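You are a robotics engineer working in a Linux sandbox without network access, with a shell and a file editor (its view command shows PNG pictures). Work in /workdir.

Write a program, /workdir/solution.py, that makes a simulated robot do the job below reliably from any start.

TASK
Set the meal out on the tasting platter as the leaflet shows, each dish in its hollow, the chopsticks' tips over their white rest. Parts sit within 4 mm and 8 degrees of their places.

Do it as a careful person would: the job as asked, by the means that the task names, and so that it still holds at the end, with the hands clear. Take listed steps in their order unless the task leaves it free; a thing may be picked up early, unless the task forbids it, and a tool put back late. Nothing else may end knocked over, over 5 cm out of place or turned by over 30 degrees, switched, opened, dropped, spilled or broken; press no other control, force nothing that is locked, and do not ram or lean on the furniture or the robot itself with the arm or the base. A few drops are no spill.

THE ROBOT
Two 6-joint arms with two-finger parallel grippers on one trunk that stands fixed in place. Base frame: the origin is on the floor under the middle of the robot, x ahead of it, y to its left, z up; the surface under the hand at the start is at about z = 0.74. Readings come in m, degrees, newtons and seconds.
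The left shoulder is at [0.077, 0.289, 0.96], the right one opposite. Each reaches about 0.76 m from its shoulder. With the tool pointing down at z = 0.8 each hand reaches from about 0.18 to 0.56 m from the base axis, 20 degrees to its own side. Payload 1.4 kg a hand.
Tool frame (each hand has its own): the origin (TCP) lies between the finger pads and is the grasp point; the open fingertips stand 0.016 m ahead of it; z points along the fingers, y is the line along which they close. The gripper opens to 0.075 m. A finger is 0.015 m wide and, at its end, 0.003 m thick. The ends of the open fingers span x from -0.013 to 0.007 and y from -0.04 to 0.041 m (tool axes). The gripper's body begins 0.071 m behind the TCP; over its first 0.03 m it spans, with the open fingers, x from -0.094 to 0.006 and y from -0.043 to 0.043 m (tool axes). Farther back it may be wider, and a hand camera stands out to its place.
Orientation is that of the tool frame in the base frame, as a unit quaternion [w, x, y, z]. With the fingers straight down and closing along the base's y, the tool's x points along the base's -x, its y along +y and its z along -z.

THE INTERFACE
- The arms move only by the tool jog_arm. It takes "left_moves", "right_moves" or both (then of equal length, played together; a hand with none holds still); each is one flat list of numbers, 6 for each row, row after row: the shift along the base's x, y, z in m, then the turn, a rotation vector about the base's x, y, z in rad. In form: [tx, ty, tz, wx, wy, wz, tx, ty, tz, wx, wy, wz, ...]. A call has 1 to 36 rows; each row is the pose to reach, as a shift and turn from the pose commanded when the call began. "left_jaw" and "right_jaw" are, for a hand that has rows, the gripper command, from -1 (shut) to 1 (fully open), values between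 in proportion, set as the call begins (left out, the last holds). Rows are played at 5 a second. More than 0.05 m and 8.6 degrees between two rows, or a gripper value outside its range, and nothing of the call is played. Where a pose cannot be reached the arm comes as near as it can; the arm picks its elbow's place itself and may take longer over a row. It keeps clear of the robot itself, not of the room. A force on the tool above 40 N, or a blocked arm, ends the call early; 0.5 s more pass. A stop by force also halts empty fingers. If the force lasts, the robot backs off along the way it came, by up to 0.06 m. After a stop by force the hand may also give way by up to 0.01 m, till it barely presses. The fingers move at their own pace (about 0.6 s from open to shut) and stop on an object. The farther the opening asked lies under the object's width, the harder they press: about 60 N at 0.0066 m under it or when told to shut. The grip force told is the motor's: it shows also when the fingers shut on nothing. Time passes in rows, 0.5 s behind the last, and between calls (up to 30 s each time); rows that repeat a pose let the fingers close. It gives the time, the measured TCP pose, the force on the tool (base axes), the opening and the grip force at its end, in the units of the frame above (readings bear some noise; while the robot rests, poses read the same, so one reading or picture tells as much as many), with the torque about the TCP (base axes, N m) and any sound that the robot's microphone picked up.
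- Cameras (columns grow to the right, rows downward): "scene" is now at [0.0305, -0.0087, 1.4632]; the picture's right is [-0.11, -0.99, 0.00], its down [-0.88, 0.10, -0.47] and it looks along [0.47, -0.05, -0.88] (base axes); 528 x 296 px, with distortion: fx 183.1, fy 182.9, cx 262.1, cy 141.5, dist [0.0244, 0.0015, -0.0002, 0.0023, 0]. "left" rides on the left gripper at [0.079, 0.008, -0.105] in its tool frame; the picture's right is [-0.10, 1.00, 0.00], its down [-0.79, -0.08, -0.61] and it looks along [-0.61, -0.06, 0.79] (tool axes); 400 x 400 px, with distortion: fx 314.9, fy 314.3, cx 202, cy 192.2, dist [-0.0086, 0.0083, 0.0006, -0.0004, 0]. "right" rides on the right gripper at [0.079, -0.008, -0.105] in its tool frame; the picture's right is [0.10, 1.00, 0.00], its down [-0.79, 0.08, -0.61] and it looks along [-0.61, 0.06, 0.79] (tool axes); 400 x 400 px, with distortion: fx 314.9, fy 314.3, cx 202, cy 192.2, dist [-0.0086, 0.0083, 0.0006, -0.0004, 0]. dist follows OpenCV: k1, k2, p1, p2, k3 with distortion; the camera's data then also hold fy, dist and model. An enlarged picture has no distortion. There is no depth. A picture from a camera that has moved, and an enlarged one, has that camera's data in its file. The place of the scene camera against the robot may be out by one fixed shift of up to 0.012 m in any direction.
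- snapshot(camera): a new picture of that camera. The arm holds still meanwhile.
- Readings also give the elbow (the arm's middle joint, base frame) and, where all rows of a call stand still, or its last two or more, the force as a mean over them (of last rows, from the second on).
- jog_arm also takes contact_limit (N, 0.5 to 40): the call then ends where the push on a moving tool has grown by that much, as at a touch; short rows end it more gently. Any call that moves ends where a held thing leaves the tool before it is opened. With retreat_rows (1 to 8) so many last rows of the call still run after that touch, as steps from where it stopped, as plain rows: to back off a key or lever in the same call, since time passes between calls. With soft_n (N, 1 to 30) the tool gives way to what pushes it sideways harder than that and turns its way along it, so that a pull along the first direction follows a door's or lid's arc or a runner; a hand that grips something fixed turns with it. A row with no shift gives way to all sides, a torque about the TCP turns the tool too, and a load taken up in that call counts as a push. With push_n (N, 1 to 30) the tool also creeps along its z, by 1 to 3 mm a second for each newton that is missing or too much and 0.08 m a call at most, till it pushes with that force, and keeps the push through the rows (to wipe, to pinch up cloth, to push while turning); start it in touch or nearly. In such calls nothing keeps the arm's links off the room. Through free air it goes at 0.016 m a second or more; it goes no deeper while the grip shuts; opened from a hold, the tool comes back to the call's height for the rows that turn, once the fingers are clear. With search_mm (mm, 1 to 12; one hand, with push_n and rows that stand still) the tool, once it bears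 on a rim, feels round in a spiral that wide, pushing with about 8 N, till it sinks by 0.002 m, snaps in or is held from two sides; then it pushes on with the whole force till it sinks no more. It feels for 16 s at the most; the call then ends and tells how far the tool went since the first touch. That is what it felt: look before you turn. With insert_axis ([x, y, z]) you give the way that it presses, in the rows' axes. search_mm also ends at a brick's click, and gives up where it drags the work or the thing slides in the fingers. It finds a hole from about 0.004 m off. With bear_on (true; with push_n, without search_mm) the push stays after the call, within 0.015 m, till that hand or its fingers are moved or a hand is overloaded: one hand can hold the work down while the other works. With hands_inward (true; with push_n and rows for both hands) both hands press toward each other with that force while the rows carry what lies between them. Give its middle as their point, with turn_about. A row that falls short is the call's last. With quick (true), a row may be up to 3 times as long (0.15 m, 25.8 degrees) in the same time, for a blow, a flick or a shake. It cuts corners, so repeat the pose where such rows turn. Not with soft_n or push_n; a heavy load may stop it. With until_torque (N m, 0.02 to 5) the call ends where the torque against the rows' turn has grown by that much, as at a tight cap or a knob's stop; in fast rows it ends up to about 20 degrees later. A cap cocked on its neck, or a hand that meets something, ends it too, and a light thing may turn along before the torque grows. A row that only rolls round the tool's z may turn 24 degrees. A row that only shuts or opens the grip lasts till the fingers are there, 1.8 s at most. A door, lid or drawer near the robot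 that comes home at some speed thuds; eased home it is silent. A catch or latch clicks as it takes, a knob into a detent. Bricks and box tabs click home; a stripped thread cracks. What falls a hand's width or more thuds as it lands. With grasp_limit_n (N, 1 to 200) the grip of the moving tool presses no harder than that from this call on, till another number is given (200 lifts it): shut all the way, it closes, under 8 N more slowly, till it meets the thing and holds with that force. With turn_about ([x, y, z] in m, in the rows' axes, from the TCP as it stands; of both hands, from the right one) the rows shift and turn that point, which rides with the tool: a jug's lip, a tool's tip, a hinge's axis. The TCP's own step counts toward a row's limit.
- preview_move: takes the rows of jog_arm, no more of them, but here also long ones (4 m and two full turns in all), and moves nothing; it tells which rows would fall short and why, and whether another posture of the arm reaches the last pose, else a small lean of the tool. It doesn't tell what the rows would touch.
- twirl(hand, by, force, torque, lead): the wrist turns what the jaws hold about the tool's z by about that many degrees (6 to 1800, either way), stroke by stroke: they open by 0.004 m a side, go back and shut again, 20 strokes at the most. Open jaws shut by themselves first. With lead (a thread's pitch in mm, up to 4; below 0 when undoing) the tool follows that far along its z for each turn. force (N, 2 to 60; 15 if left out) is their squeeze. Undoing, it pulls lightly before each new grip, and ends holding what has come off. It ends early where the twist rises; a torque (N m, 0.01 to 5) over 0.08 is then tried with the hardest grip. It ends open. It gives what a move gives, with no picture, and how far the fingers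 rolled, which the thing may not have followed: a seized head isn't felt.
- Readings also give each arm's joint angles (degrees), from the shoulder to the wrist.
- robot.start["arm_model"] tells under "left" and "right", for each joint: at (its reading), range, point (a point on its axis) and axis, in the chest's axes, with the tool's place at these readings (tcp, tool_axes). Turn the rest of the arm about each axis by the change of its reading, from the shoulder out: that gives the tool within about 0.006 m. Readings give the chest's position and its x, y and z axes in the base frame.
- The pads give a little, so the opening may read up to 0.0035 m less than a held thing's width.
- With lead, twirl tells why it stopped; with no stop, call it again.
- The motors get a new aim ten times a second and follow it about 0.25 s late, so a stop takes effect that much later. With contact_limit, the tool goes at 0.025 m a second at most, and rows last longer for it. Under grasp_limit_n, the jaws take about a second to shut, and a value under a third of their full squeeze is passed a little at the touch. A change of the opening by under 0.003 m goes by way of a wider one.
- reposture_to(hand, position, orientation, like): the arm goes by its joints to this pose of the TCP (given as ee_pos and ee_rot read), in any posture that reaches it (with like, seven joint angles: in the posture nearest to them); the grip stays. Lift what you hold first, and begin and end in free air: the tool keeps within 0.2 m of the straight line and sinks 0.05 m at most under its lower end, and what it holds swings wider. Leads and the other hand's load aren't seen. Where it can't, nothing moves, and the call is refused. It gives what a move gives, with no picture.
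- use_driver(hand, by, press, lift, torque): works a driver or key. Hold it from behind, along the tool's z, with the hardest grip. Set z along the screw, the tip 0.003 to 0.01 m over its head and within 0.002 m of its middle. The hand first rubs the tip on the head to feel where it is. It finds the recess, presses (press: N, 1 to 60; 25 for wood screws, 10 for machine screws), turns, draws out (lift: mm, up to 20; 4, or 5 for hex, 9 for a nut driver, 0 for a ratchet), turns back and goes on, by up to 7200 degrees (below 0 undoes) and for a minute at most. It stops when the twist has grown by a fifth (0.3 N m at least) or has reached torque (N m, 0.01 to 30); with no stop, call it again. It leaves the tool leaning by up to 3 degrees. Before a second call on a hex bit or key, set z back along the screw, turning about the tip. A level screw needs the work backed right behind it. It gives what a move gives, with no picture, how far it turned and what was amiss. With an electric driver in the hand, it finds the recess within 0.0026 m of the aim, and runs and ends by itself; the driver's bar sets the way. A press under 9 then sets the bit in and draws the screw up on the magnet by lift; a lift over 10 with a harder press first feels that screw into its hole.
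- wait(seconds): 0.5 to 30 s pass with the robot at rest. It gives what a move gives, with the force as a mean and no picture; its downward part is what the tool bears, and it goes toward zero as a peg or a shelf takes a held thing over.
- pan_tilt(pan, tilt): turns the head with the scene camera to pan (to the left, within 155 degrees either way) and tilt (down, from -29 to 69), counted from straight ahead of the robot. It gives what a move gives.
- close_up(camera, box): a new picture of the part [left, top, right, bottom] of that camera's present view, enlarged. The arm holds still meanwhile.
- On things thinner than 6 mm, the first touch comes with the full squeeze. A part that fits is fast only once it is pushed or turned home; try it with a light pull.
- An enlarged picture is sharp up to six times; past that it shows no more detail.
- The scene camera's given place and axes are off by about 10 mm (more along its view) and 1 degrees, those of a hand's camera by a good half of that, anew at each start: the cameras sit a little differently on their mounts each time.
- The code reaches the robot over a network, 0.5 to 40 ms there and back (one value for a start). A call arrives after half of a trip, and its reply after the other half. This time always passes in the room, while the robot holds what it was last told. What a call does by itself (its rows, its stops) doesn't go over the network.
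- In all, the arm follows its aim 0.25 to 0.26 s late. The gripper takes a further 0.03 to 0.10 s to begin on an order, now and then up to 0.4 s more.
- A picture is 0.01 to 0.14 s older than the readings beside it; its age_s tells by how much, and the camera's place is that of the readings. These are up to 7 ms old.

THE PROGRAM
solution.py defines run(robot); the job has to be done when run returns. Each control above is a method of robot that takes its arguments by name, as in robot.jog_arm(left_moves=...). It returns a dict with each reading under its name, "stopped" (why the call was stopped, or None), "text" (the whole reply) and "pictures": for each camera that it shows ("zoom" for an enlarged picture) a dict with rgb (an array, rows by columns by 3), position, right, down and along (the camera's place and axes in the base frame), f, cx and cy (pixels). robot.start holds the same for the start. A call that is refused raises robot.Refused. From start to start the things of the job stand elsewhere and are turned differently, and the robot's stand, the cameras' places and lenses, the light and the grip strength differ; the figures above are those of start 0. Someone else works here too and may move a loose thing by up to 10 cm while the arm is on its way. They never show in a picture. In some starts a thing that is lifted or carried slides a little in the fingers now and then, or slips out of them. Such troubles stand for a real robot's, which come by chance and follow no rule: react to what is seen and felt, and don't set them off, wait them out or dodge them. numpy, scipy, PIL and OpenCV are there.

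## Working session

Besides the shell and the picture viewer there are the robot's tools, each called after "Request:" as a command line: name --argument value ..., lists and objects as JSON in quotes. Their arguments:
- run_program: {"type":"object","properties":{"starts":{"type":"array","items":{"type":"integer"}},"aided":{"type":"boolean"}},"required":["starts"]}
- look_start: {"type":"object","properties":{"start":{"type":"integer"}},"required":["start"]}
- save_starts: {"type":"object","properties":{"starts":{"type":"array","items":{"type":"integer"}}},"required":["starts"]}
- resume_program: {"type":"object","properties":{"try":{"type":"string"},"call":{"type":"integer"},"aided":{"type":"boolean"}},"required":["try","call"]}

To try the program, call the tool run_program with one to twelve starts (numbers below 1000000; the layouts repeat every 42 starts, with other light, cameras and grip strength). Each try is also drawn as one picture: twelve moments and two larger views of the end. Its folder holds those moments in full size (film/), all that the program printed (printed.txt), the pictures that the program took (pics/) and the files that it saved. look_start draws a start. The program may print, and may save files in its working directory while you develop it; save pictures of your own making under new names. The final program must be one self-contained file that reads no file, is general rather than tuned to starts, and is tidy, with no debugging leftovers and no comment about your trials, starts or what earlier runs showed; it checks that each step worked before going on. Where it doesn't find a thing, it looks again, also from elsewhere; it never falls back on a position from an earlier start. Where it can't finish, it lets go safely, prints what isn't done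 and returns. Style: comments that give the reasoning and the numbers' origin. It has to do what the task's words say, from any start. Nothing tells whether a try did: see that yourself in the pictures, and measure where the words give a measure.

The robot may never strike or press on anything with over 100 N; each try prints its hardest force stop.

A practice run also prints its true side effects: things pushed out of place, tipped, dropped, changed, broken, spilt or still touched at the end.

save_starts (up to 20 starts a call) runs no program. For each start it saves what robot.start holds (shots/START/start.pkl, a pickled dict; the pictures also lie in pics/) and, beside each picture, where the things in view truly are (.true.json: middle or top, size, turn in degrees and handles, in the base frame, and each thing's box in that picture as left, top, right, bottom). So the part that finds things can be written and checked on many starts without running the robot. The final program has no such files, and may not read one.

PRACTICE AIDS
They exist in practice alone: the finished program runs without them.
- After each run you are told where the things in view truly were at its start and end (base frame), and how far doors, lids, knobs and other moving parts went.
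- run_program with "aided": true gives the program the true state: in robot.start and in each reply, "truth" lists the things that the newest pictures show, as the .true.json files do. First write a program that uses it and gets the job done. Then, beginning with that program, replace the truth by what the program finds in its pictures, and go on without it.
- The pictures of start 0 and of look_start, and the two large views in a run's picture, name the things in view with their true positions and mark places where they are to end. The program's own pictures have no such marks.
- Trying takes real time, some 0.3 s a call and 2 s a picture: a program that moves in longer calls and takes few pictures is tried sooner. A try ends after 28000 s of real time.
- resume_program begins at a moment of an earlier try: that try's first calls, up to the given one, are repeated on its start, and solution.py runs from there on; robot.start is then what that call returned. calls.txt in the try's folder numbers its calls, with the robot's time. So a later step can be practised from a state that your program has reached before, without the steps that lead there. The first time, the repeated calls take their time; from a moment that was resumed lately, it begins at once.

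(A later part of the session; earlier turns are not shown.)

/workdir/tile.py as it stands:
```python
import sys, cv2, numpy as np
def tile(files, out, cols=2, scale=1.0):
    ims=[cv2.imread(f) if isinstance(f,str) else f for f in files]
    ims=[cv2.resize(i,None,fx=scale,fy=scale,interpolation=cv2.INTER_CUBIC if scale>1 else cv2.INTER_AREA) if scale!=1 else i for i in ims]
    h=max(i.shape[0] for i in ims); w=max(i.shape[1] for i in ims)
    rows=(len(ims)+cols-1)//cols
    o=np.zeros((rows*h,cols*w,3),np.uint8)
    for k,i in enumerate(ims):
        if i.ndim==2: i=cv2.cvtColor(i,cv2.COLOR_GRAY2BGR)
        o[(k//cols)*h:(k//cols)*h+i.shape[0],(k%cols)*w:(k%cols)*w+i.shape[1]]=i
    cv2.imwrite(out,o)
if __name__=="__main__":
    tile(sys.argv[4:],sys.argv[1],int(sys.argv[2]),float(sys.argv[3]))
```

View /workdir/my/a.png

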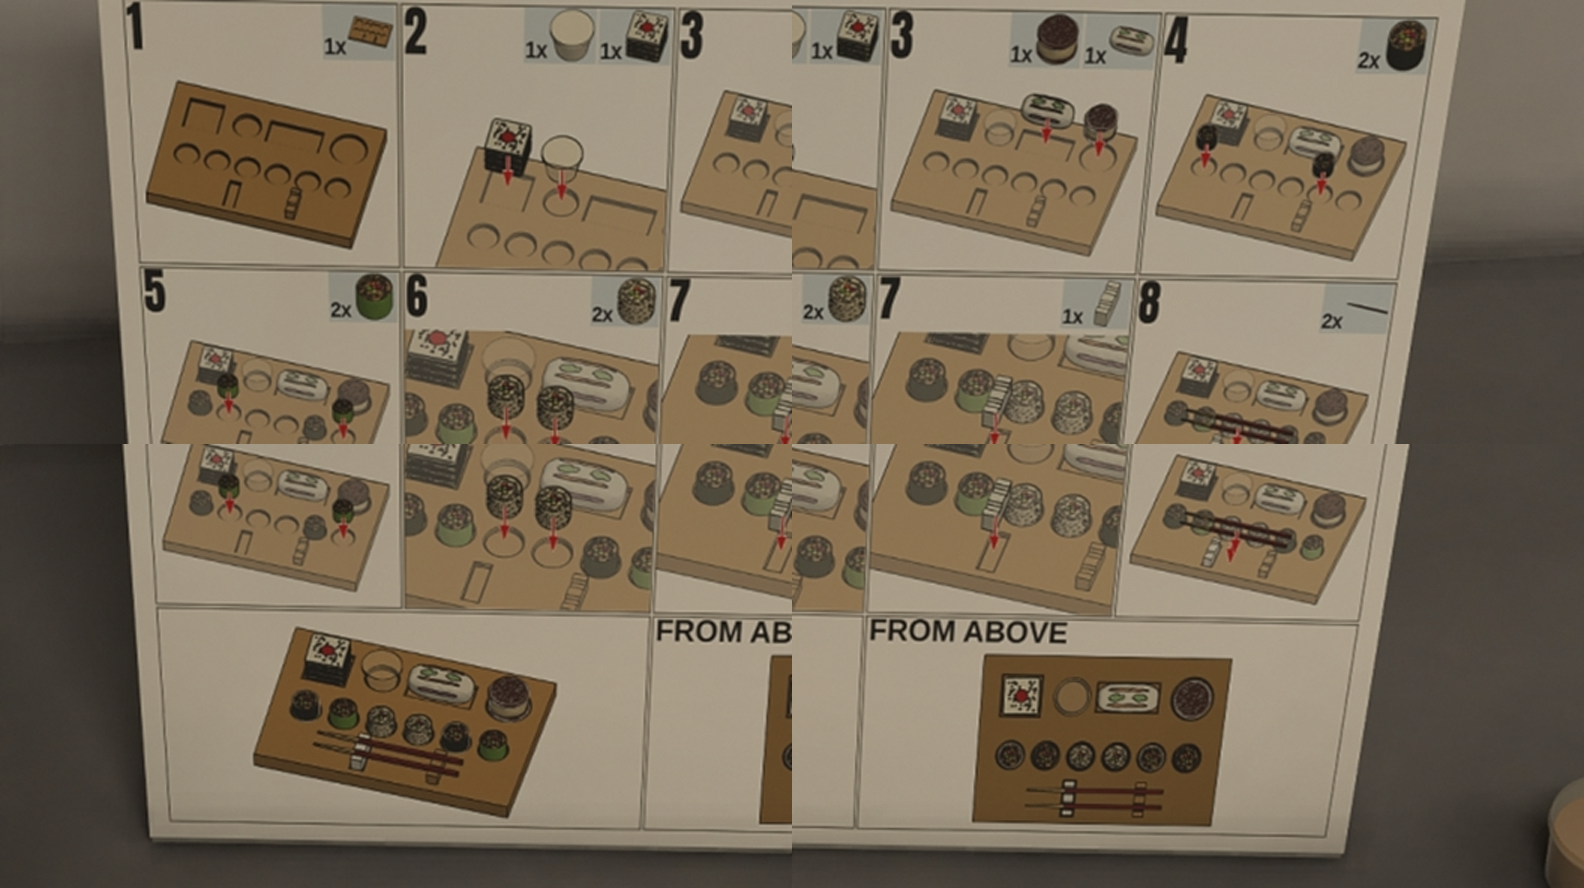

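View /workdir/my/b.png

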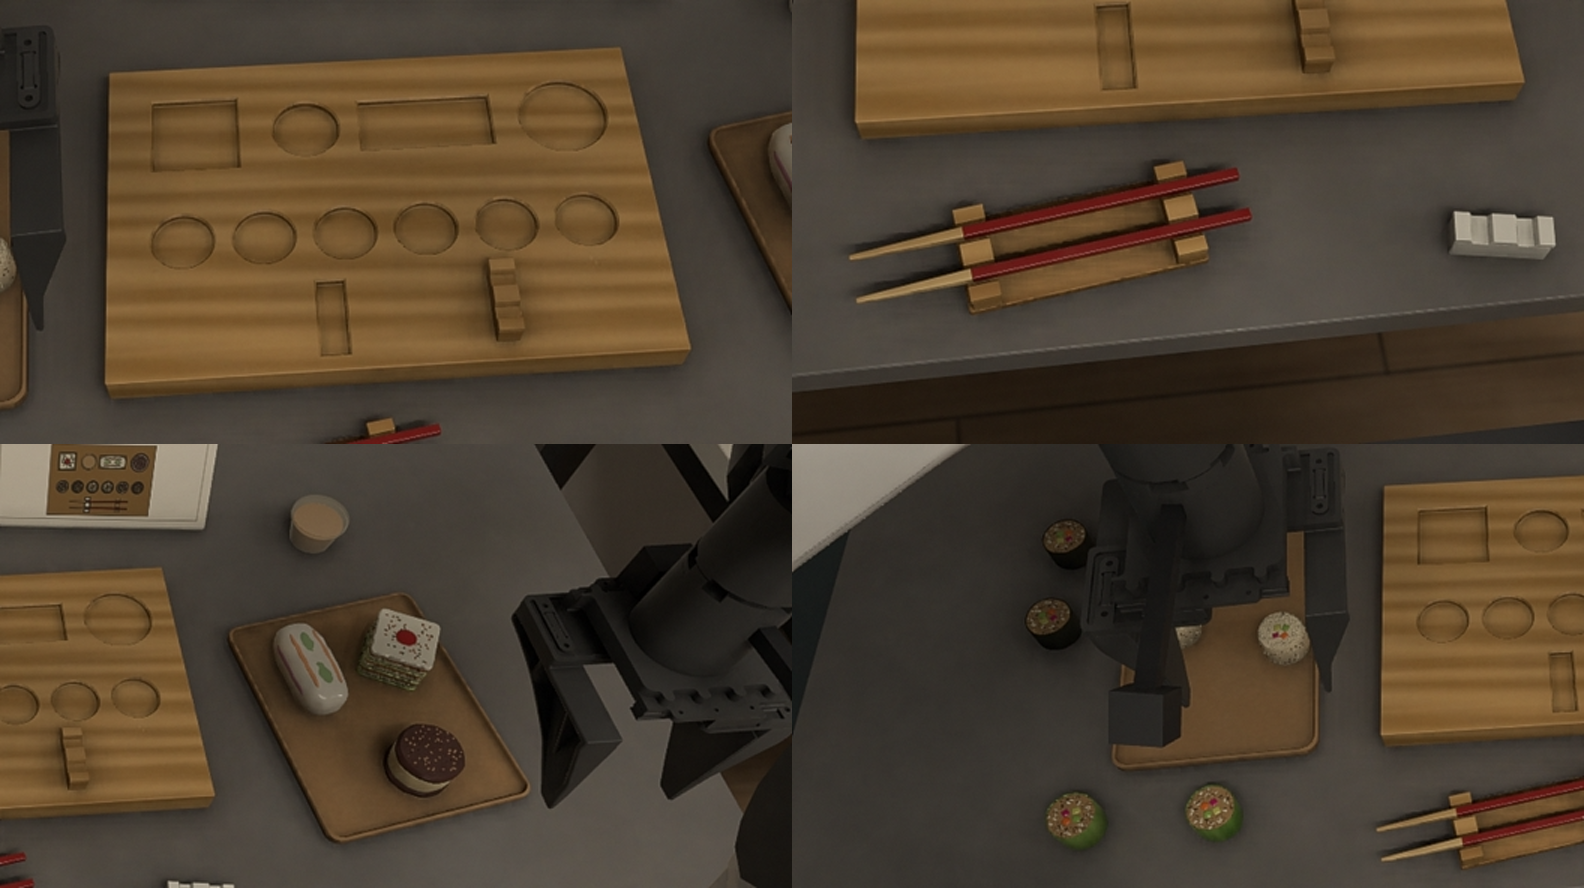

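```bash
cd /workdir; python3 - <<'EOF'
import json,collections,pickle
for s in range(20):
    T={}
    seen=[]
    for c in ['scene','left','right']:
        d=json.load(open(f'shots/{s}/pics/000_{c}.true.json'))
        for t in d['things']:
            k=(t['name'],tuple(t['centre']))
            T[k]=t
    st=pickle.load(open(f'shots/{s}/start.pkl','rb'))
    print('---',s, st['chest position'], st['pictures']['scene']['position'], st['pictures']['scene']['f'], st['pictures']['left']['f'], st['head pan, tilt'])
    for k,t in sorted(T.items()):
        print('  ',t['name'],t['centre'],t['size'],t['yaw'],t['foot_top_z'][0])
EOF
```

```text
--- 0 [0.0, -0.0001, 0.96] [ 0.0305 -0.0087  1.4632] 183.1 314.9 [-6.4, 62.1]
   chopstick holder [0.312, -0.037, 0.751] [0.13, 0.052, 0.022] -83.0 0.74
   chopstick rest [0.289, -0.26, 0.751] [0.016, 0.052, 0.022] 171.0 0.74
   cucumber sushi piece [0.338, 0.206, 0.752] [0.038, 0.038, 0.025] -47.0 0.74
   cucumber sushi piece [0.342, 0.309, 0.752] [0.038, 0.038, 0.025] 32.0 0.74
   lasagne square [0.505, -0.495, 0.762] [0.054, 0.054, 0.036] -120.0 0.744
   mint summer roll [0.493, -0.408, 0.762] [0.092, 0.042, 0.036] 9.0 0.744
   nori sushi piece [0.524, 0.349, 0.752] [0.038, 0.038, 0.025] -137.0 0.74
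   nori sushi piece [0.606, 0.345, 0.752] [0.038, 0.038, 0.025] -150.0 0.74
   peanut sauce pot [0.665, -0.467, 0.756] [0.055, 0.055, 0.033] 123.0 0.74
   red chopstick [0.298, -0.024, 0.761] [0.21, 0.006, 0.006] -83.0 0.758
   red chopstick [0.322, -0.02, 0.761] [0.21, 0.006, 0.006] -83.0 0.758
   sesame sushi piece [0.487, 0.157, 0.756] [0.038, 0.038, 0.025] 106.0 0.744
   small cookie sandwich [0.389, -0.479, 0.761] [0.057, 0.057, 0.034] 122.0 0.744
   sushi tray [0.5, 0.21, 0.745] [0.16, 0.23, 0.011] -90.0 0.74
   takeaway tray [0.453, -0.46, 0.745] [0.19, 0.23, 0.011] -81.0 0.74
   tasting platter [0.504, -0.111, 0.76] [0.37, 0.25, 0.041] -92.0 0.74
--- 1 [0.0, 0.0001, 0.9601] [0.0307 0.0119 1.4639] 219.6 314.9 [8.8, 61.6]
   chopstick holder [0.289, 0.047, 0.751] [0.13, 0.052, 0.022] -90.0 0.74
   chopstick rest [0.24, -0.062, 0.751] [0.016, 0.052, 0.022] -170.0 0.74
   cucumber sushi piece [0.25, 0.377, 0.752] [0.038, 0.038, 0.025] -102.0 0.74
   cucumber sushi piece [0.464, 0.412, 0.756] [0.038, 0.038, 0.025] 31.0 0.744
   lasagne square [0.449, -0.216, 0.762] [0.054, 0.054, 0.036] 104.0 0.744
   mint summer roll [0.636, -0.23, 0.758] [0.092, 0.042, 0.036] -160.0 0.74
   nori sushi piece [0.316, 0.478, 0.752] [0.038, 0.038, 0.025] 35.0 0.74
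   nori sushi piece [0.516, 0.338, 0.756] [0.038, 0.038, 0.025] -40.0 0.744
   peanut sauce pot [0.359, -0.331, 0.76] [0.055, 0.055, 0.033] -66.0 0.744
   red chopstick [0.277, 0.062, 0.761] [0.21, 0.006, 0.006] -90.0 0.758
   red chopstick [0.301, 0.062, 0.761] [0.21, 0.006, 0.006] -90.0 0.758
   sesame sushi piece [0.276, 0.283, 0.752] [0.038, 0.038, 0.025] -40.0 0.74
   sesame sushi piece [0.614, 0.364, 0.752] [0.038, 0.038, 0.025] 50.0 0.74
   small cookie sandwich [0.571, -0.426, 0.757] [0.057, 0.057, 0.034] -3.0 0.74
   sushi tray [0.45, 0.36, 0.745] [0.16, 0.23, 0.011] -90.0 0.74
   tasting platter [0.471, 0.057, 0.76] [0.37, 0.25, 0.041] -85.0 0.74
--- 2 [0.0, -0.0001, 0.9598] [0.0303 0.0143 1.4639] 244.2 314.9 [10.6, 61.6]
   chopstick rest [0.346, -0.179, 0.751] [0.016, 0.052, 0.022] 115.0 0.74
   cucumber sushi piece [0.351, 0.428, 0.752] [0.038, 0.038, 0.025] -158.0 0.74
   cucumber sushi piece [0.375, 0.344, 0.756] [0.038, 0.038, 0.025] 96.0 0.744
   lasagne square [0.478, -0.357, 0.762] [0.054, 0.054, 0.036] -89.0 0.744
   mint summer roll [0.507, -0.248, 0.762] [0.092, 0.042, 0.036] 159.0 0.744
   nori sushi piece [0.578, 0.252, 0.752] [0.038, 0.038, 0.025] 102.0 0.74
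   nori sushi piece [0.703, 0.325, 0.752] [0.038, 0.038, 0.025] -53.0 0.74
   peanut sauce pot [0.568, -0.467, 0.756] [0.055, 0.055, 0.033] 26.0 0.74
   red chopstick [0.316, 0.055, 0.761] [0.21, 0.006, 0.006] -85.0 0.758
   red chopstick [0.339, 0.057, 0.761] [0.21, 0.006, 0.006] -85.0 0.758
   sesame sushi piece [0.417, 0.243, 0.756] [0.038, 0.038, 0.025] -93.0 0.744
   sesame sushi piece [0.482, 0.239, 0.756] [0.038, 0.038, 0.025] -83.0 0.744
   small cookie sandwich [0.387, -0.373, 0.757] [0.057, 0.057, 0.034] 25.0 0.74
   sushi tray [0.417, 0.288, 0.745] [0.16, 0.23, 0.011] -95.0 0.74
   takeaway tray [0.535, -0.312, 0.745] [0.19, 0.23, 0.011] -92.0 0.74
   tasting platter [0.555, -0.003, 0.76] [0.37, 0.25, 0.041] -90.0 0.74
--- 3 [0.0001, 0.0002, 0.9601] [0.0347 0.0023 1.4666] 249.3 314.9 [1.7, 59.6]
   chopstick rest [0.32, -0.103, 0.751] [0.016, 0.052, 0.022] -27.0 0.74
   cucumber sushi piece [0.291, 0.432, 0.752] [0.038, 0.038, 0.025] 8.0 0.74
   cucumber sushi piece [0.65, 0.395, 0.752] [0.038, 0.038, 0.025] -53.0 0.74
   lasagne square [0.359, -0.449, 0.758] [0.054, 0.054, 0.036] 99.0 0.74
   mint summer roll [0.603, -0.267, 0.759] [0.092, 0.042, 0.036] 131.0 0.74
   nori sushi piece [0.447, 0.479, 0.752] [0.038, 0.038, 0.025] -106.0 0.74
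   nori sushi piece [0.613, 0.292, 0.752] [0.038, 0.038, 0.025] 6.0 0.74
   peanut sauce pot [0.471, -0.488, 0.756] [0.055, 0.055, 0.033] 150.0 0.74
   red chopstick [0.292, 0.077, 0.761] [0.21, 0.006, 0.006] -94.0 0.758
   red chopstick [0.316, 0.076, 0.761] [0.21, 0.006, 0.006] -94.0 0.758
   sesame sushi piece [0.366, 0.31, 0.756] [0.038, 0.038, 0.025] -27.0 0.744
   sesame sushi piece [0.537, 0.439, 0.752] [0.038, 0.038, 0.025] -179.0 0.74
   small cookie sandwich [0.474, -0.343, 0.761] [0.057, 0.057, 0.034] 177.0 0.744
   sushi tray [0.435, 0.298, 0.745] [0.16, 0.23, 0.011] -88.0 0.74
   takeaway tray [0.448, -0.322, 0.745] [0.19, 0.23, 0.011] -91.0 0.74
   tasting platter [0.489, -0.007, 0.76] [0.37, 0.25, 0.041] -93.0 0.74
--- 4 [-0.0001, 0.0001, 0.9599] [ 0.0248 -0.0233  1.4613] 219.4 314.9 [-18.2, 63.5]
   chopstick holder [0.32, -0.166, 0.751] [0.13, 0.052, 0.022] -76.0 0.74
   chopstick rest [0.334, -0.513, 0.751] [0.016, 0.052, 0.022] 4.0 0.74
   cucumber sushi piece [0.309, 0.16, 0.752] [0.038, 0.038, 0.025] -111.0 0.74
   cucumber sushi piece [0.436, 0.152, 0.756] [0.038, 0.038, 0.025] -53.0 0.744
   lasagne square [0.365, -0.369, 0.758] [0.054, 0.054, 0.036] 128.0 0.74
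   mint summer roll [0.521, -0.357, 0.762] [0.092, 0.042, 0.036] 81.0 0.744
   nori sushi piece [0.709, 0.258, 0.752] [0.038, 0.038, 0.025] -175.0 0.74
   nori sushi piece [0.719, 0.099, 0.752] [0.038, 0.038, 0.025] 47.0 0.74
   peanut sauce pot [0.408, -0.554, 0.756] [0.055, 0.055, 0.033] 177.0 0.74
   red chopstick [0.304, -0.155, 0.761] [0.21, 0.006, 0.006] -76.0 0.758
   red chopstick [0.328, -0.149, 0.761] [0.21, 0.006, 0.006] -76.0 0.758
   sesame sushi piece [0.529, 0.234, 0.756] [0.038, 0.038, 0.025] -130.0 0.744
   sesame sushi piece [0.615, 0.357, 0.752] [0.038, 0.038, 0.025] -137.0 0.74
   small cookie sandwich [0.61, -0.592, 0.757] [0.057, 0.057, 0.034] -149.0 0.74
   sushi tray [0.5, 0.21, 0.745] [0.16, 0.23, 0.011] -90.0 0.74
   tasting platter [0.518, -0.097, 0.76] [0.37, 0.25, 0.041] -90.0 0.74
--- 5 [0.0001, -0.0001, 0.9599] [ 0.0333 -0.      1.4652] 249.1 314.9 [0.0, 60.6]
   chopstick holder [0.294, 0.052, 0.751] [0.13, 0.052, 0.022] -69.0 0.74
   chopstick rest [0.257, -0.09, 0.751] [0.016, 0.052, 0.022] 160.0 0.74
   cucumber sushi piece [0.294, 0.226, 0.752] [0.038, 0.038, 0.025] 81.0 0.74
   cucumber sushi piece [0.44, 0.43, 0.752] [0.038, 0.038, 0.025] 73.0 0.74
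   lasagne square [0.271, -0.4, 0.758] [0.054, 0.054, 0.036] 60.0 0.74
   mint summer roll [0.685, -0.265, 0.758] [0.092, 0.042, 0.036] -125.0 0.74
   peanut sauce pot [0.531, -0.349, 0.76] [0.055, 0.055, 0.033] -166.0 0.744
   red chopstick [0.277, 0.062, 0.761] [0.21, 0.006, 0.006] -69.0 0.758
   red chopstick [0.299, 0.07, 0.761] [0.21, 0.006, 0.006] -69.0 0.758
   sesame sushi piece [0.367, 0.41, 0.752] [0.038, 0.038, 0.025] 177.0 0.74
   sesame sushi piece [0.599, 0.234, 0.752] [0.038, 0.038, 0.025] 20.0 0.74
   small cookie sandwich [0.262, -0.23, 0.757] [0.057, 0.057, 0.034] -16.0 0.74
   sushi tray [0.45, 0.31, 0.745] [0.16, 0.23, 0.011] -90.0 0.74
   takeaway tray [0.45, -0.325, 0.745] [0.19, 0.23, 0.011] -90.0 0.74
   tasting platter [0.501, 0.004, 0.76] [0.37, 0.25, 0.041] -91.0 0.74
--- 6 [-0.0001, 0.0001, 0.9601] [0.0353 0.0075 1.4674] 227.6 314.9 [5.2, 59.1]
   chopstick holder [0.24, 0.026, 0.751] [0.13, 0.052, 0.022] -96.0 0.74
   chopstick rest [0.216, -0.441, 0.751] [0.016, 0.052, 0.022] 168.0 0.74
   cucumber sushi piece [0.271, 0.387, 0.752] [0.038, 0.038, 0.025] 137.0 0.74
   cucumber sushi piece [0.456, 0.248, 0.756] [0.038, 0.038, 0.025] 17.0 0.744
   lasagne square [0.553, -0.416, 0.758] [0.054, 0.054, 0.036] 34.0 0.74
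   mint summer roll [0.421, -0.335, 0.762] [0.092, 0.042, 0.036] 72.0 0.744
   nori sushi piece [0.227, 0.191, 0.752] [0.038, 0.038, 0.025] -120.0 0.74
   peanut sauce pot [0.433, -0.444, 0.76] [0.055, 0.055, 0.033] 73.0 0.744
   red chopstick [0.23, 0.042, 0.761] [0.21, 0.006, 0.006] -96.0 0.758
   red chopstick [0.254, 0.04, 0.761] [0.21, 0.006, 0.006] -96.0 0.758
   sesame sushi piece [0.379, 0.19, 0.756] [0.038, 0.038, 0.025] -5.0 0.744
   sesame sushi piece [0.456, 0.388, 0.752] [0.038, 0.038, 0.025] -85.0 0.74
   small cookie sandwich [0.65, -0.291, 0.757] [0.057, 0.057, 0.034] 165.0 0.74
   sushi tray [0.407, 0.24, 0.745] [0.16, 0.23, 0.011] -92.0 0.74
   takeaway tray [0.4, -0.375, 0.745] [0.19, 0.23, 0.011] -90.0 0.74
   tasting platter [0.429, -0.051, 0.76] [0.37, 0.25, 0.041] -93.0 0.74
--- 7 [0.0001, 0.0001, 0.9599] [ 0.0283 -0.0189  1.463 ] 215.9 314.9 [-14.2, 62.2]
   chopstick holder [0.312, -0.085, 0.751] [0.13, 0.052, 0.022] -85.0 0.74
   chopstick rest [0.331, -0.244, 0.751] [0.016, 0.052, 0.022] -113.0 0.74
   cucumber sushi piece [0.427, 0.343, 0.752] [0.038, 0.038, 0.025] 68.0 0.74
   cucumber sushi piece [0.744, 0.231, 0.752] [0.038, 0.038, 0.025] -87.0 0.74
   lasagne square [0.354, -0.474, 0.762] [0.054, 0.054, 0.036] -97.0 0.744
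   mint summer roll [0.487, -0.406, 0.762] [0.092, 0.042, 0.036] -10.0 0.744
   nori sushi piece [0.339, 0.303, 0.752] [0.038, 0.038, 0.025] 131.0 0.74
   nori sushi piece [0.459, 0.174, 0.756] [0.038, 0.038, 0.025] 130.0 0.744
   red chopstick [0.299, -0.071, 0.761] [0.21, 0.006, 0.006] -85.0 0.758
   red chopstick [0.322, -0.069, 0.761] [0.21, 0.006, 0.006] -85.0 0.758
   sesame sushi piece [0.328, 0.152, 0.752] [0.038, 0.038, 0.025] -111.0 0.74
   sesame sushi piece [0.498, 0.372, 0.752] [0.038, 0.038, 0.025] 37.0 0.74
   small cookie sandwich [0.387, -0.399, 0.761] [0.057, 0.057, 0.034] -8.0 0.744
   sushi tray [0.5, 0.21, 0.745] [0.16, 0.23, 0.011] -90.0 0.74
   takeaway tray [0.433, -0.442, 0.745] [0.19, 0.23, 0.011] -100.0 0.74
   tasting platter [0.512, -0.106, 0.76] [0.37, 0.25, 0.041] -90.0 0.74
--- 8 [-0.0001, 0.0001, 0.96] [2.7100e-02 4.0000e-04 1.4601e+00] 223.6 314.9 [0.3, 64.5]
   chopstick holder [0.214, 0.107, 0.751] [0.13, 0.052, 0.022] -79.0 0.74
   chopstick rest [0.226, -0.372, 0.751] [0.016, 0.052, 0.022] -150.0 0.74
   cucumber sushi piece [0.244, 0.408, 0.752] [0.038, 0.038, 0.025] 109.0 0.74
   cucumber sushi piece [0.359, 0.435, 0.752] [0.038, 0.038, 0.025] -107.0 0.74
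   lasagne square [0.376, -0.346, 0.762] [0.054, 0.054, 0.036] 167.0 0.744
   mint summer roll [0.476, -0.285, 0.762] [0.092, 0.042, 0.036] -9.0 0.744
   nori sushi piece [0.436, 0.44, 0.752] [0.038, 0.038, 0.025] -92.0 0.74
   nori sushi piece [0.565, 0.284, 0.752] [0.038, 0.038, 0.025] 27.0 0.74
   peanut sauce pot [0.322, -0.466, 0.756] [0.055, 0.055, 0.033] -108.0 0.74
   red chopstick [0.199, 0.12, 0.761] [0.21, 0.006, 0.006] -79.0 0.758
   red chopstick [0.222, 0.124, 0.761] [0.21, 0.006, 0.006] -79.0 0.758
   sesame sushi piece [0.226, 0.297, 0.752] [0.038, 0.038, 0.025] -175.0 0.74
   sesame sushi piece [0.435, 0.259, 0.756] [0.038, 0.038, 0.025] -173.0 0.744
   small cookie sandwich [0.503, -0.368, 0.761] [0.057, 0.057, 0.034] 79.0 0.744
   sushi tray [0.399, 0.308, 0.745] [0.16, 0.23, 0.011] -90.0 0.74
   tasting platter [0.425, -0.011, 0.76] [0.37, 0.25, 0.041] -85.0 0.74
--- 9 [0.0001, 0.0002, 0.96] [ 0.0439 -0.0229  1.4794] 232.8 314.9 [-14.3, 51.3]
   chopstick holder [0.309, -0.058, 0.751] [0.13, 0.052, 0.022] -84.0 0.74
   chopstick rest [0.305, -0.205, 0.751] [0.016, 0.052, 0.022] -35.0 0.74
   cucumber sushi piece [0.65, 0.195, 0.752] [0.038, 0.038, 0.025] -86.0 0.74
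   cucumber sushi piece [0.66, 0.258, 0.752] [0.038, 0.038, 0.025] 160.0 0.74
   lasagne square [0.565, -0.351, 0.762] [0.054, 0.054, 0.036] 81.0 0.744
   mint summer roll [0.68, -0.328, 0.758] [0.092, 0.042, 0.036] 120.0 0.74
   nori sushi piece [0.411, 0.185, 0.756] [0.038, 0.038, 0.025] 156.0 0.744
   nori sushi piece [0.444, 0.291, 0.756] [0.038, 0.038, 0.025] 120.0 0.744
   peanut sauce pot [0.325, -0.368, 0.756] [0.055, 0.055, 0.033] 91.0 0.74
   red chopstick [0.296, -0.045, 0.761] [0.21, 0.006, 0.006] -84.0 0.758
   red chopstick [0.319, -0.042, 0.761] [0.21, 0.006, 0.006] -84.0 0.758
   sesame sushi piece [0.342, 0.201, 0.752] [0.038, 0.038, 0.025] 151.0 0.74
   sesame sushi piece [0.542, 0.398, 0.752] [0.038, 0.038, 0.025] 35.0 0.74
   sushi tray [0.476, 0.243, 0.745] [0.16, 0.23, 0.011] -89.0 0.74
   takeaway tray [0.5, -0.375, 0.745] [0.19, 0.23, 0.011] -90.0 0.74
   tasting platter [0.519, -0.077, 0.76] [0.37, 0.25, 0.041] 90.0 0.74
--- 10 [0.0002, -0.0, 0.9599] [ 0.0265 -0.0103  1.4602] 241.4 314.9 [-8.0, 64.4]
   chopstick holder [0.233, 0.081, 0.751] [0.13, 0.052, 0.022] -98.0 0.74
   chopstick rest [0.272, -0.052, 0.751] [0.016, 0.052, 0.022] 122.0 0.74
   cucumber sushi piece [0.418, 0.402, 0.752] [0.038, 0.038, 0.025] -117.0 0.74
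   cucumber sushi piece [0.556, 0.244, 0.752] [0.038, 0.038, 0.025] -64.0 0.74
   lasagne square [0.429, -0.407, 0.762] [0.054, 0.054, 0.036] -2.0 0.744
   mint summer roll [0.505, -0.549, 0.758] [0.092, 0.042, 0.036] -125.0 0.74
   nori sushi piece [0.491, 0.263, 0.756] [0.038, 0.038, 0.025] -96.0 0.744
   nori sushi piece [0.523, 0.378, 0.752] [0.038, 0.038, 0.025] 146.0 0.74
   peanut sauce pot [0.429, -0.315, 0.76] [0.055, 0.055, 0.033] 159.0 0.744
   red chopstick [0.223, 0.097, 0.761] [0.21, 0.006, 0.006] -98.0 0.758
   red chopstick [0.247, 0.094, 0.761] [0.21, 0.006, 0.006] -98.0 0.758
   sesame sushi piece [0.226, 0.265, 0.752] [0.038, 0.038, 0.025] 173.0 0.74
   sesame sushi piece [0.394, 0.298, 0.756] [0.038, 0.038, 0.025] -107.0 0.744
   small cookie sandwich [0.577, -0.369, 0.757] [0.057, 0.057, 0.034] -125.0 0.74
   sushi tray [0.4, 0.26, 0.745] [0.16, 0.23, 0.011] -90.0 0.74
   tasting platter [0.447, -0.06, 0.76] [0.37, 0.25, 0.041] -88.0 0.74
--- 11 [-0.0, -0.0, 0.9599] [0.0244 0.0227 1.4608] 184.5 314.9 [17.8, 63.9]
   chopstick holder [0.288, 0.011, 0.751] [0.13, 0.052, 0.022] -90.0 0.74
   chopstick rest [0.255, -0.21, 0.751] [0.016, 0.052, 0.022] -35.0 0.74
   cucumber sushi piece [0.444, 0.517, 0.752] [0.038, 0.038, 0.025] -121.0 0.74
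   cucumber sushi piece [0.528, 0.382, 0.756] [0.038, 0.038, 0.025] -28.0 0.744
   lasagne square [0.44, -0.414, 0.758] [0.054, 0.054, 0.036] -175.0 0.74
   mint summer roll [0.478, -0.212, 0.762] [0.092, 0.042, 0.036] 33.0 0.744
   nori sushi piece [0.677, 0.316, 0.752] [0.038, 0.038, 0.025] -156.0 0.74
   red chopstick [0.276, 0.026, 0.761] [0.21, 0.006, 0.006] -90.0 0.758
   red chopstick [0.3, 0.026, 0.761] [0.21, 0.006, 0.006] -90.0 0.758
   sesame sushi piece [0.308, 0.243, 0.752] [0.038, 0.038, 0.025] -122.0 0.74
   sesame sushi piece [0.541, 0.503, 0.752] [0.038, 0.038, 0.025] 83.0 0.74
   small cookie sandwich [0.366, -0.282, 0.761] [0.057, 0.057, 0.034] -153.0 0.744
   sushi tray [0.45, 0.36, 0.745] [0.16, 0.23, 0.011] -90.0 0.74
   takeaway tray [0.446, -0.271, 0.745] [0.19, 0.23, 0.011] -90.0 0.74
   tasting platter [0.476, 0.066, 0.76] [0.37, 0.25, 0.041] -90.0 0.74
--- 12 [-0.0001, -0.0002, 0.9598] [0.0304 0.0065 1.463 ] 239.2 314.9 [4.8, 62.2]
   chopstick holder [0.322, 0.059, 0.751] [0.13, 0.052, 0.022] -91.0 0.74
   chopstick rest [0.239, 0.017, 0.751] [0.016, 0.052, 0.022] 7.0 0.74
   cucumber sushi piece [0.297, 0.377, 0.752] [0.038, 0.038, 0.025] 25.0 0.74
   lasagne square [0.442, -0.235, 0.762] [0.054, 0.054, 0.036] -91.0 0.744
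   mint summer roll [0.577, -0.157, 0.762] [0.092, 0.042, 0.036] -91.0 0.744
   nori sushi piece [0.426, 0.449, 0.756] [0.038, 0.038, 0.025] 135.0 0.744
   nori sushi piece [0.456, 0.558, 0.752] [0.038, 0.038, 0.025] -88.0 0.74
   peanut sauce pot [0.465, -0.141, 0.76] [0.055, 0.055, 0.033] -146.0 0.744
   red chopstick [0.31, 0.075, 0.761] [0.21, 0.006, 0.006] -91.0 0.758
   red chopstick [0.334, 0.074, 0.761] [0.21, 0.006, 0.006] -91.0 0.758
   sesame sushi piece [0.484, 0.354, 0.756] [0.038, 0.038, 0.025] -150.0 0.744
   sesame sushi piece [0.609, 0.376, 0.752] [0.038, 0.038, 0.025] -160.0 0.74
   small cookie sandwich [0.279, -0.18, 0.757] [0.057, 0.057, 0.034] -69.0 0.74
   sushi tray [0.45, 0.41, 0.745] [0.16, 0.23, 0.011] -90.0 0.74
   takeaway tray [0.5, -0.192, 0.745] [0.19, 0.23, 0.011] -94.0 0.74
   tasting platter [0.489, 0.117, 0.76] [0.37, 0.25, 0.041] -90.0 0.74
--- 13 [-0.0002, 0.0001, 0.96] [ 0.0328 -0.0048  1.4649] 212.6 314.9 [-3.5, 60.8]
   chopstick holder [0.316, 0.07, 0.751] [0.13, 0.052, 0.022] -95.0 0.74
   chopstick rest [0.388, -0.136, 0.751] [0.016, 0.052, 0.022] -10.0 0.74
   cucumber sushi piece [0.307, 0.409, 0.752] [0.038, 0.038, 0.025] -63.0 0.74
   cucumber sushi piece [0.653, 0.303, 0.752] [0.038, 0.038, 0.025] -15.0 0.74
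   lasagne square [0.435, -0.387, 0.762] [0.054, 0.054, 0.036] -72.0 0.744
   mint summer roll [0.511, -0.461, 0.76] [0.092, 0.042, 0.036] -79.0 0.739
   nori sushi piece [0.415, 0.31, 0.756] [0.038, 0.038, 0.025] -169.0 0.744
   nori sushi piece [0.605, 0.445, 0.752] [0.038, 0.038, 0.025] -161.0 0.74
   peanut sauce pot [0.708, -0.228, 0.756] [0.055, 0.055, 0.033] 90.0 0.74
   red chopstick [0.306, 0.086, 0.761] [0.21, 0.006, 0.006] -95.0 0.758
   red chopstick [0.329, 0.084, 0.761] [0.21, 0.006, 0.006] -95.0 0.758
   sesame sushi piece [0.328, 0.228, 0.752] [0.038, 0.038, 0.025] 88.0 0.74
   sesame sushi piece [0.463, 0.442, 0.752] [0.038, 0.038, 0.025] 79.0 0.74
   small cookie sandwich [0.462, -0.285, 0.761] [0.057, 0.057, 0.034] 149.0 0.744
   sushi tray [0.5, 0.31, 0.745] [0.16, 0.23, 0.011] -90.0 0.74
   tasting platter [0.549, 0.021, 0.76] [0.37, 0.25, 0.041] -88.0 0.74
--- 14 [0.0002, -0.0001, 0.9601] [ 0.0327 -0.0054  1.4649] 253.8 314.9 [-3.9, 60.8]
   chopstick holder [0.33, -0.027, 0.751] [0.13, 0.052, 0.022] -94.0 0.74
   chopstick rest [0.301, -0.19, 0.751] [0.016, 0.052, 0.022] 24.0 0.74
   cucumber sushi piece [0.292, 0.136, 0.752] [0.038, 0.038, 0.025] -57.0 0.74
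   cucumber sushi piece [0.302, 0.223, 0.752] [0.038, 0.038, 0.025] 24.0 0.74
   lasagne square [0.37, -0.405, 0.762] [0.054, 0.054, 0.036] 93.0 0.744
   mint summer roll [0.503, -0.342, 0.762] [0.092, 0.042, 0.036] -10.0 0.744
   nori sushi piece [0.445, 0.401, 0.752] [0.038, 0.038, 0.025] 99.0 0.74
   nori sushi piece [0.54, 0.23, 0.756] [0.038, 0.038, 0.025] 135.0 0.744
   peanut sauce pot [0.471, -0.42, 0.76] [0.055, 0.055, 0.033] 137.0 0.744
   red chopstick [0.319, -0.011, 0.761] [0.21, 0.006, 0.006] -94.0 0.758
   red chopstick [0.343, -0.013, 0.761] [0.21, 0.006, 0.006] -94.0 0.758
   sesame sushi piece [0.395, 0.262, 0.756] [0.038, 0.038, 0.025] 172.0 0.744
   sesame sushi piece [0.664, 0.214, 0.752] [0.038, 0.038, 0.025] 123.0 0.74
   small cookie sandwich [0.392, -0.322, 0.761] [0.057, 0.057, 0.034] -100.0 0.744
   sushi tray [0.45, 0.26, 0.745] [0.16, 0.23, 0.011] -90.0 0.74
   tasting platter [0.503, -0.035, 0.76] [0.37, 0.25, 0.041] -90.0 0.74
--- 15 [-0.0, 0.0002, 0.96] [ 0.0425 -0.0171  1.4763] 222.2 314.9 [-10.9, 53.2]
   chopstick holder [0.269, -0.068, 0.751] [0.13, 0.052, 0.022] -88.0 0.74
   chopstick rest [0.262, -0.303, 0.751] [0.016, 0.052, 0.022] 120.0 0.74
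   cucumber sushi piece [0.474, 0.408, 0.752] [0.038, 0.038, 0.025] 96.0 0.74
   cucumber sushi piece [0.644, 0.193, 0.752] [0.038, 0.038, 0.025] 98.0 0.74
   lasagne square [0.386, -0.361, 0.762] [0.054, 0.054, 0.036] 133.0 0.744
   mint summer roll [0.536, -0.391, 0.762] [0.092, 0.042, 0.036] -100.0 0.744
   nori sushi piece [0.45, 0.296, 0.756] [0.038, 0.038, 0.025] 98.0 0.744
   nori sushi piece [0.533, 0.252, 0.756] [0.038, 0.038, 0.025] 151.0 0.744
   peanut sauce pot [0.314, -0.478, 0.756] [0.055, 0.055, 0.033] 60.0 0.74
   red chopstick [0.256, -0.053, 0.761] [0.21, 0.006, 0.006] -88.0 0.758
   red chopstick [0.28, -0.052, 0.761] [0.21, 0.006, 0.006] -88.0 0.758
   sesame sushi piece [0.286, 0.32, 0.752] [0.038, 0.038, 0.025] -173.0 0.74
   sesame sushi piece [0.609, 0.293, 0.752] [0.038, 0.038, 0.025] 172.0 0.74
   small cookie sandwich [0.501, -0.546, 0.757] [0.057, 0.057, 0.034] 82.0 0.74
   takeaway tray [0.45, -0.375, 0.745] [0.19, 0.23, 0.011] -90.0 0.74
   tasting platter [0.46, -0.065, 0.76] [0.37, 0.25, 0.041] 94.0 0.74
--- 16 [-0.0001, -0.0001, 0.9601] [0.0263 0.0057 1.4597] 235.6 314.9 [4.5, 64.8]
   chopstick holder [0.217, 0.03, 0.751] [0.13, 0.052, 0.022] -87.0 0.74
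   chopstick rest [0.219, -0.221, 0.751] [0.016, 0.052, 0.022] -112.0 0.74
   cucumber sushi piece [0.379, 0.445, 0.752] [0.038, 0.038, 0.025] -81.0 0.74
   cucumber sushi piece [0.385, 0.273, 0.756] [0.038, 0.038, 0.025] -98.0 0.744
   lasagne square [0.328, -0.349, 0.762] [0.054, 0.054, 0.036] 46.0 0.744
   mint summer roll [0.557, -0.305, 0.758] [0.092, 0.042, 0.036] -101.0 0.74
   nori sushi piece [0.265, 0.365, 0.752] [0.038, 0.038, 0.025] -5.0 0.74
   nori sushi piece [0.571, 0.247, 0.752] [0.038, 0.038, 0.025] 27.0 0.74
   red chopstick [0.205, 0.045, 0.761] [0.21, 0.006, 0.006] -87.0 0.758
   red chopstick [0.229, 0.046, 0.761] [0.21, 0.006, 0.006] -87.0 0.758
   sesame sushi piece [0.232, 0.251, 0.752] [0.038, 0.038, 0.025] 79.0 0.74
   sesame sushi piece [0.562, 0.451, 0.752] [0.038, 0.038, 0.025] 78.0 0.74
   small cookie sandwich [0.22, -0.391, 0.757] [0.057, 0.057, 0.034] -77.0 0.74
   sushi tray [0.4, 0.31, 0.745] [0.16, 0.23, 0.011] -90.0 0.74
   takeaway tray [0.4, -0.325, 0.745] [0.19, 0.23, 0.011] -90.0 0.74
   tasting platter [0.41, 0.0, 0.76] [0.37, 0.25, 0.041] -90.0 0.74
--- 17 [0.0001, -0.0, 0.96] [ 0.0339 -0.0145  1.4671] 256.2 314.9 [-10.3, 59.3]
   chopstick holder [0.298, -0.042, 0.751] [0.13, 0.052, 0.022] -81.0 0.74
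   chopstick rest [0.262, -0.187, 0.751] [0.016, 0.052, 0.022] -4.0 0.74
   cucumber sushi piece [0.289, 0.115, 0.752] [0.038, 0.038, 0.025] 175.0 0.74
   cucumber sushi piece [0.46, 0.212, 0.756] [0.038, 0.038, 0.025] -170.0 0.744
   lasagne square [0.495, -0.421, 0.762] [0.054, 0.054, 0.036] -6.0 0.744
   mint summer roll [0.718, -0.317, 0.758] [0.092, 0.042, 0.036] 56.0 0.74
   nori sushi piece [0.359, 0.384, 0.752] [0.038, 0.038, 0.025] -122.0 0.74
   nori sushi piece [0.613, 0.344, 0.752] [0.038, 0.038, 0.025] 58.0 0.74
   peanut sauce pot [0.29, -0.53, 0.756] [0.055, 0.055, 0.033] -49.0 0.74
   red chopstick [0.284, -0.029, 0.761] [0.21, 0.006, 0.006] -81.0 0.758
   red chopstick [0.307, -0.025, 0.761] [0.21, 0.006, 0.006] -81.0 0.758
   sesame sushi piece [0.288, 0.267, 0.752] [0.038, 0.038, 0.025] -93.0 0.74
   sesame sushi piece [0.589, 0.181, 0.752] [0.038, 0.038, 0.025] 133.0 0.74
   small cookie sandwich [0.289, -0.341, 0.757] [0.057, 0.057, 0.034] -101.0 0.74
   sushi tray [0.45, 0.26, 0.745] [0.16, 0.23, 0.011] -90.0 0.74
   tasting platter [0.5, -0.052, 0.76] [0.37, 0.25, 0.041] -89.0 0.74
--- 18 [-0.0001, -0.0, 0.9599] [3.3700e-02 2.0000e-04 1.4656e+00] 198.1 314.9 [0.2, 60.3]
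   chopstick holder [0.221, 0.096, 0.751] [0.13, 0.052, 0.022] -104.0 0.74
   chopstick rest [0.249, -0.115, 0.751] [0.016, 0.052, 0.022] -39.0 0.74
   cucumber sushi piece [0.222, 0.373, 0.752] [0.038, 0.038, 0.025] -14.0 0.74
   cucumber sushi piece [0.613, 0.387, 0.752] [0.038, 0.038, 0.025] -101.0 0.74
   lasagne square [0.436, -0.45, 0.758] [0.054, 0.054, 0.036] 121.0 0.74
   leaflet [0.724, 0.131, 0.873] [0.42, 0.193, 0.265] -91.0 0.74
   mint summer roll [0.388, -0.27, 0.762] [0.092, 0.042, 0.036] -127.0 0.744
   nori sushi piece [0.29, 0.491, 0.752] [0.038, 0.038, 0.025] -84.0 0.74
   nori sushi piece [0.451, 0.307, 0.756] [0.038, 0.038, 0.025] -30.0 0.744
   peanut sauce pot [0.326, -0.448, 0.756] [0.055, 0.055, 0.033] -178.0 0.74
   red chopstick [0.213, 0.114, 0.761] [0.21, 0.006, 0.006] -104.0 0.758
   red chopstick [0.236, 0.108, 0.761] [0.21, 0.006, 0.006] -104.0 0.758
   sesame sushi piece [0.336, 0.358, 0.756] [0.038, 0.038, 0.025] -54.0 0.744
   sushi tray [0.4, 0.36, 0.745] [0.16, 0.23, 0.011] -90.0 0.74
   takeaway tray [0.388, -0.262, 0.745] [0.19, 0.23, 0.011] -95.0 0.74
   tasting platter [0.446, 0.059, 0.76] [0.37, 0.25, 0.041] -91.0 0.74
--- 19 [0.0, -0.0001, 0.9599] [0.0272 0.0211 1.4627] 200.7 314.9 [16.1, 62.5]
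   chopstick holder [0.255, 0.104, 0.751] [0.13, 0.052, 0.022] -95.0 0.74
   chopstick rest [0.233, -0.031, 0.751] [0.016, 0.052, 0.022] 177.0 0.74
   cucumber sushi piece [0.351, 0.446, 0.756] [0.038, 0.038, 0.025] -59.0 0.744
   lasagne square [0.254, -0.277, 0.762] [0.054, 0.054, 0.036] -89.0 0.744
   mint summer roll [0.54, -0.286, 0.758] [0.092, 0.042, 0.036] -94.0 0.74
   nori sushi piece [0.31, 0.563, 0.752] [0.038, 0.038, 0.025] 176.0 0.74
   nori sushi piece [0.425, 0.446, 0.756] [0.038, 0.038, 0.025] 68.0 0.744
   peanut sauce pot [0.386, -0.245, 0.76] [0.055, 0.055, 0.033] -43.0 0.744
   red chopstick [0.244, 0.12, 0.761] [0.21, 0.006, 0.006] -95.0 0.758
   red chopstick [0.268, 0.118, 0.761] [0.21, 0.006, 0.006] -95.0 0.758
   sesame sushi piece [0.215, 0.316, 0.752] [0.038, 0.038, 0.025] 35.0 0.74
   sesame sushi piece [0.317, 0.352, 0.756] [0.038, 0.038, 0.025] 51.0 0.744
   small cookie sandwich [0.295, -0.171, 0.761] [0.057, 0.057, 0.034] 73.0 0.744
   sushi tray [0.4, 0.41, 0.745] [0.16, 0.23, 0.011] -90.0 0.74
   takeaway tray [0.311, -0.232, 0.745] [0.19, 0.23, 0.011] -92.0 0.74
   tasting platter [0.44, 0.101, 0.76] [0.37, 0.25, 0.041] -92.0 0.74
```

```bash
cd /workdir; python3 - <<'EOF'
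import pickle,cv2
from tile import tile
ims=[]
for s in range(1,13):
    st=pickle.load(open(f'shots/{s}/start.pkl','rb'))
    im=st['pictures']['scene']['rgb'][:,:,::-1].copy()
    cv2.putText(im,str(s),(5,20),0,0.7,(0,255,255),2)
    ims.append(im)
tile(ims,'my/a.png',3,1)
for s in range(20):
    st=pickle.load(open(f'shots/{s}/start.pkl','rb'))
    print(s,st['left_ee_pos'],st['right_ee_pos'],st['left_ee_rot'], st['pictures']['left']['dist'][:2])
EOF
```

```text
0 [0.3119, 0.1166, 0.9914] [0.2564, -0.4708, 0.9609] [0.001, 0.003, 1.0, -0.004] [-0.0086  0.0083]
1 [0.3113, 0.2435, 0.9634] [0.267, -0.0617, 0.9628] [0.007, 0.001, 1.0, -0.006] [-0.0086  0.0083]
2 [0.2404, 0.4878, 1.0154] [0.2837, -0.4353, 1.0014] [0.0, -0.001, 1.0, 0.006] [-0.0086  0.0083]
3 [0.3104, 0.2442, 1.0026] [0.2901, -0.4186, 0.9607] [0.003, 0.0, 1.0, -0.003] [-0.0086  0.0083]
4 [0.2745, 0.4468, 0.9952] [0.2813, -0.1779, 1.0193] [0.002, -0.002, 1.0, 0.006] [-0.0086  0.0083]
5 [0.296, 0.1532, 0.9867] [0.3216, -0.0843, 0.9632] [0.0, 0.001, 1.0, -0.004] [-0.0086  0.0083]
6 [0.2972, 0.1537, 1.0302] [0.28, -0.4436, 0.9616] [0.004, 0.0, 1.0, -0.001] [-0.0086  0.0083]
7 [0.3057, 0.1345, 0.9988] [0.2954, -0.1527, 1.0233] [0.002, 0.002, 1.0, -0.003] [-0.0086  0.0083]
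8 [0.2722, 0.194, 1.0239] [0.2673, -0.0732, 1.0231] [0.003, 0.003, 1.0, 0.001] [-0.0086  0.0083]
9 [0.2664, 0.4559, 0.9952] [0.3032, -0.1378, 1.0191] [-0.001, -0.001, 1.0, 0.007] [-0.0086  0.0083]
10 [0.3506, 0.1833, 0.9631] [0.318, -0.1012, 0.9633] [0.004, 0.0, 1.0, 0.003] [-0.0086  0.0083]
11 [0.3076, 0.2473, 0.962] [0.2709, -0.0414, 0.9629] [0.0, 0.001, 1.0, 0.001] [-0.0086  0.0083]
12 [0.3073, 0.2468, 1.0309] [0.2721, -0.0088, 0.9642] [0.002, 0.001, 1.0, -0.004] [-0.0086  0.0083]
13 [0.2881, 0.1684, 0.9877] [0.3204, -0.0891, 0.9635] [0.002, 0.0, 1.0, -0.004] [-0.0086  0.0083]
14 [0.3459, 0.1912, 0.9631] [0.3185, -0.1048, 0.9641] [0.003, 0.002, 1.0, 0.001] [-0.0086  0.0083]
15 [0.2552, 0.4688, 1.019] [0.3017, -0.1401, 0.964] [0.0, 0.0, 1.0, 0.007] [-0.0086  0.0083]
16 [0.3646, 0.2969, 0.9626] [0.2645, -0.0653, 0.9642] [0.0, 0.005, 1.0, -0.003] [-0.0086  0.0083]
17 [0.3133, 0.1142, 0.9636] [0.306, -0.1294, 0.9629] [0.002, 0.003, 1.0, -0.003] [-0.0086  0.0083]
18 [0.3358, 0.2892, 0.9619] [0.2685, -0.0419, 0.9636] [0.0, 0.001, 1.0, -0.001] [-0.0086  0.0083]
19 [0.2633, 0.2939, 1.0149] [0.2718, 0.0008, 0.9638] [-0.003, 0.0, 1.0, 0.004] [-0.0086  0.0083]
```

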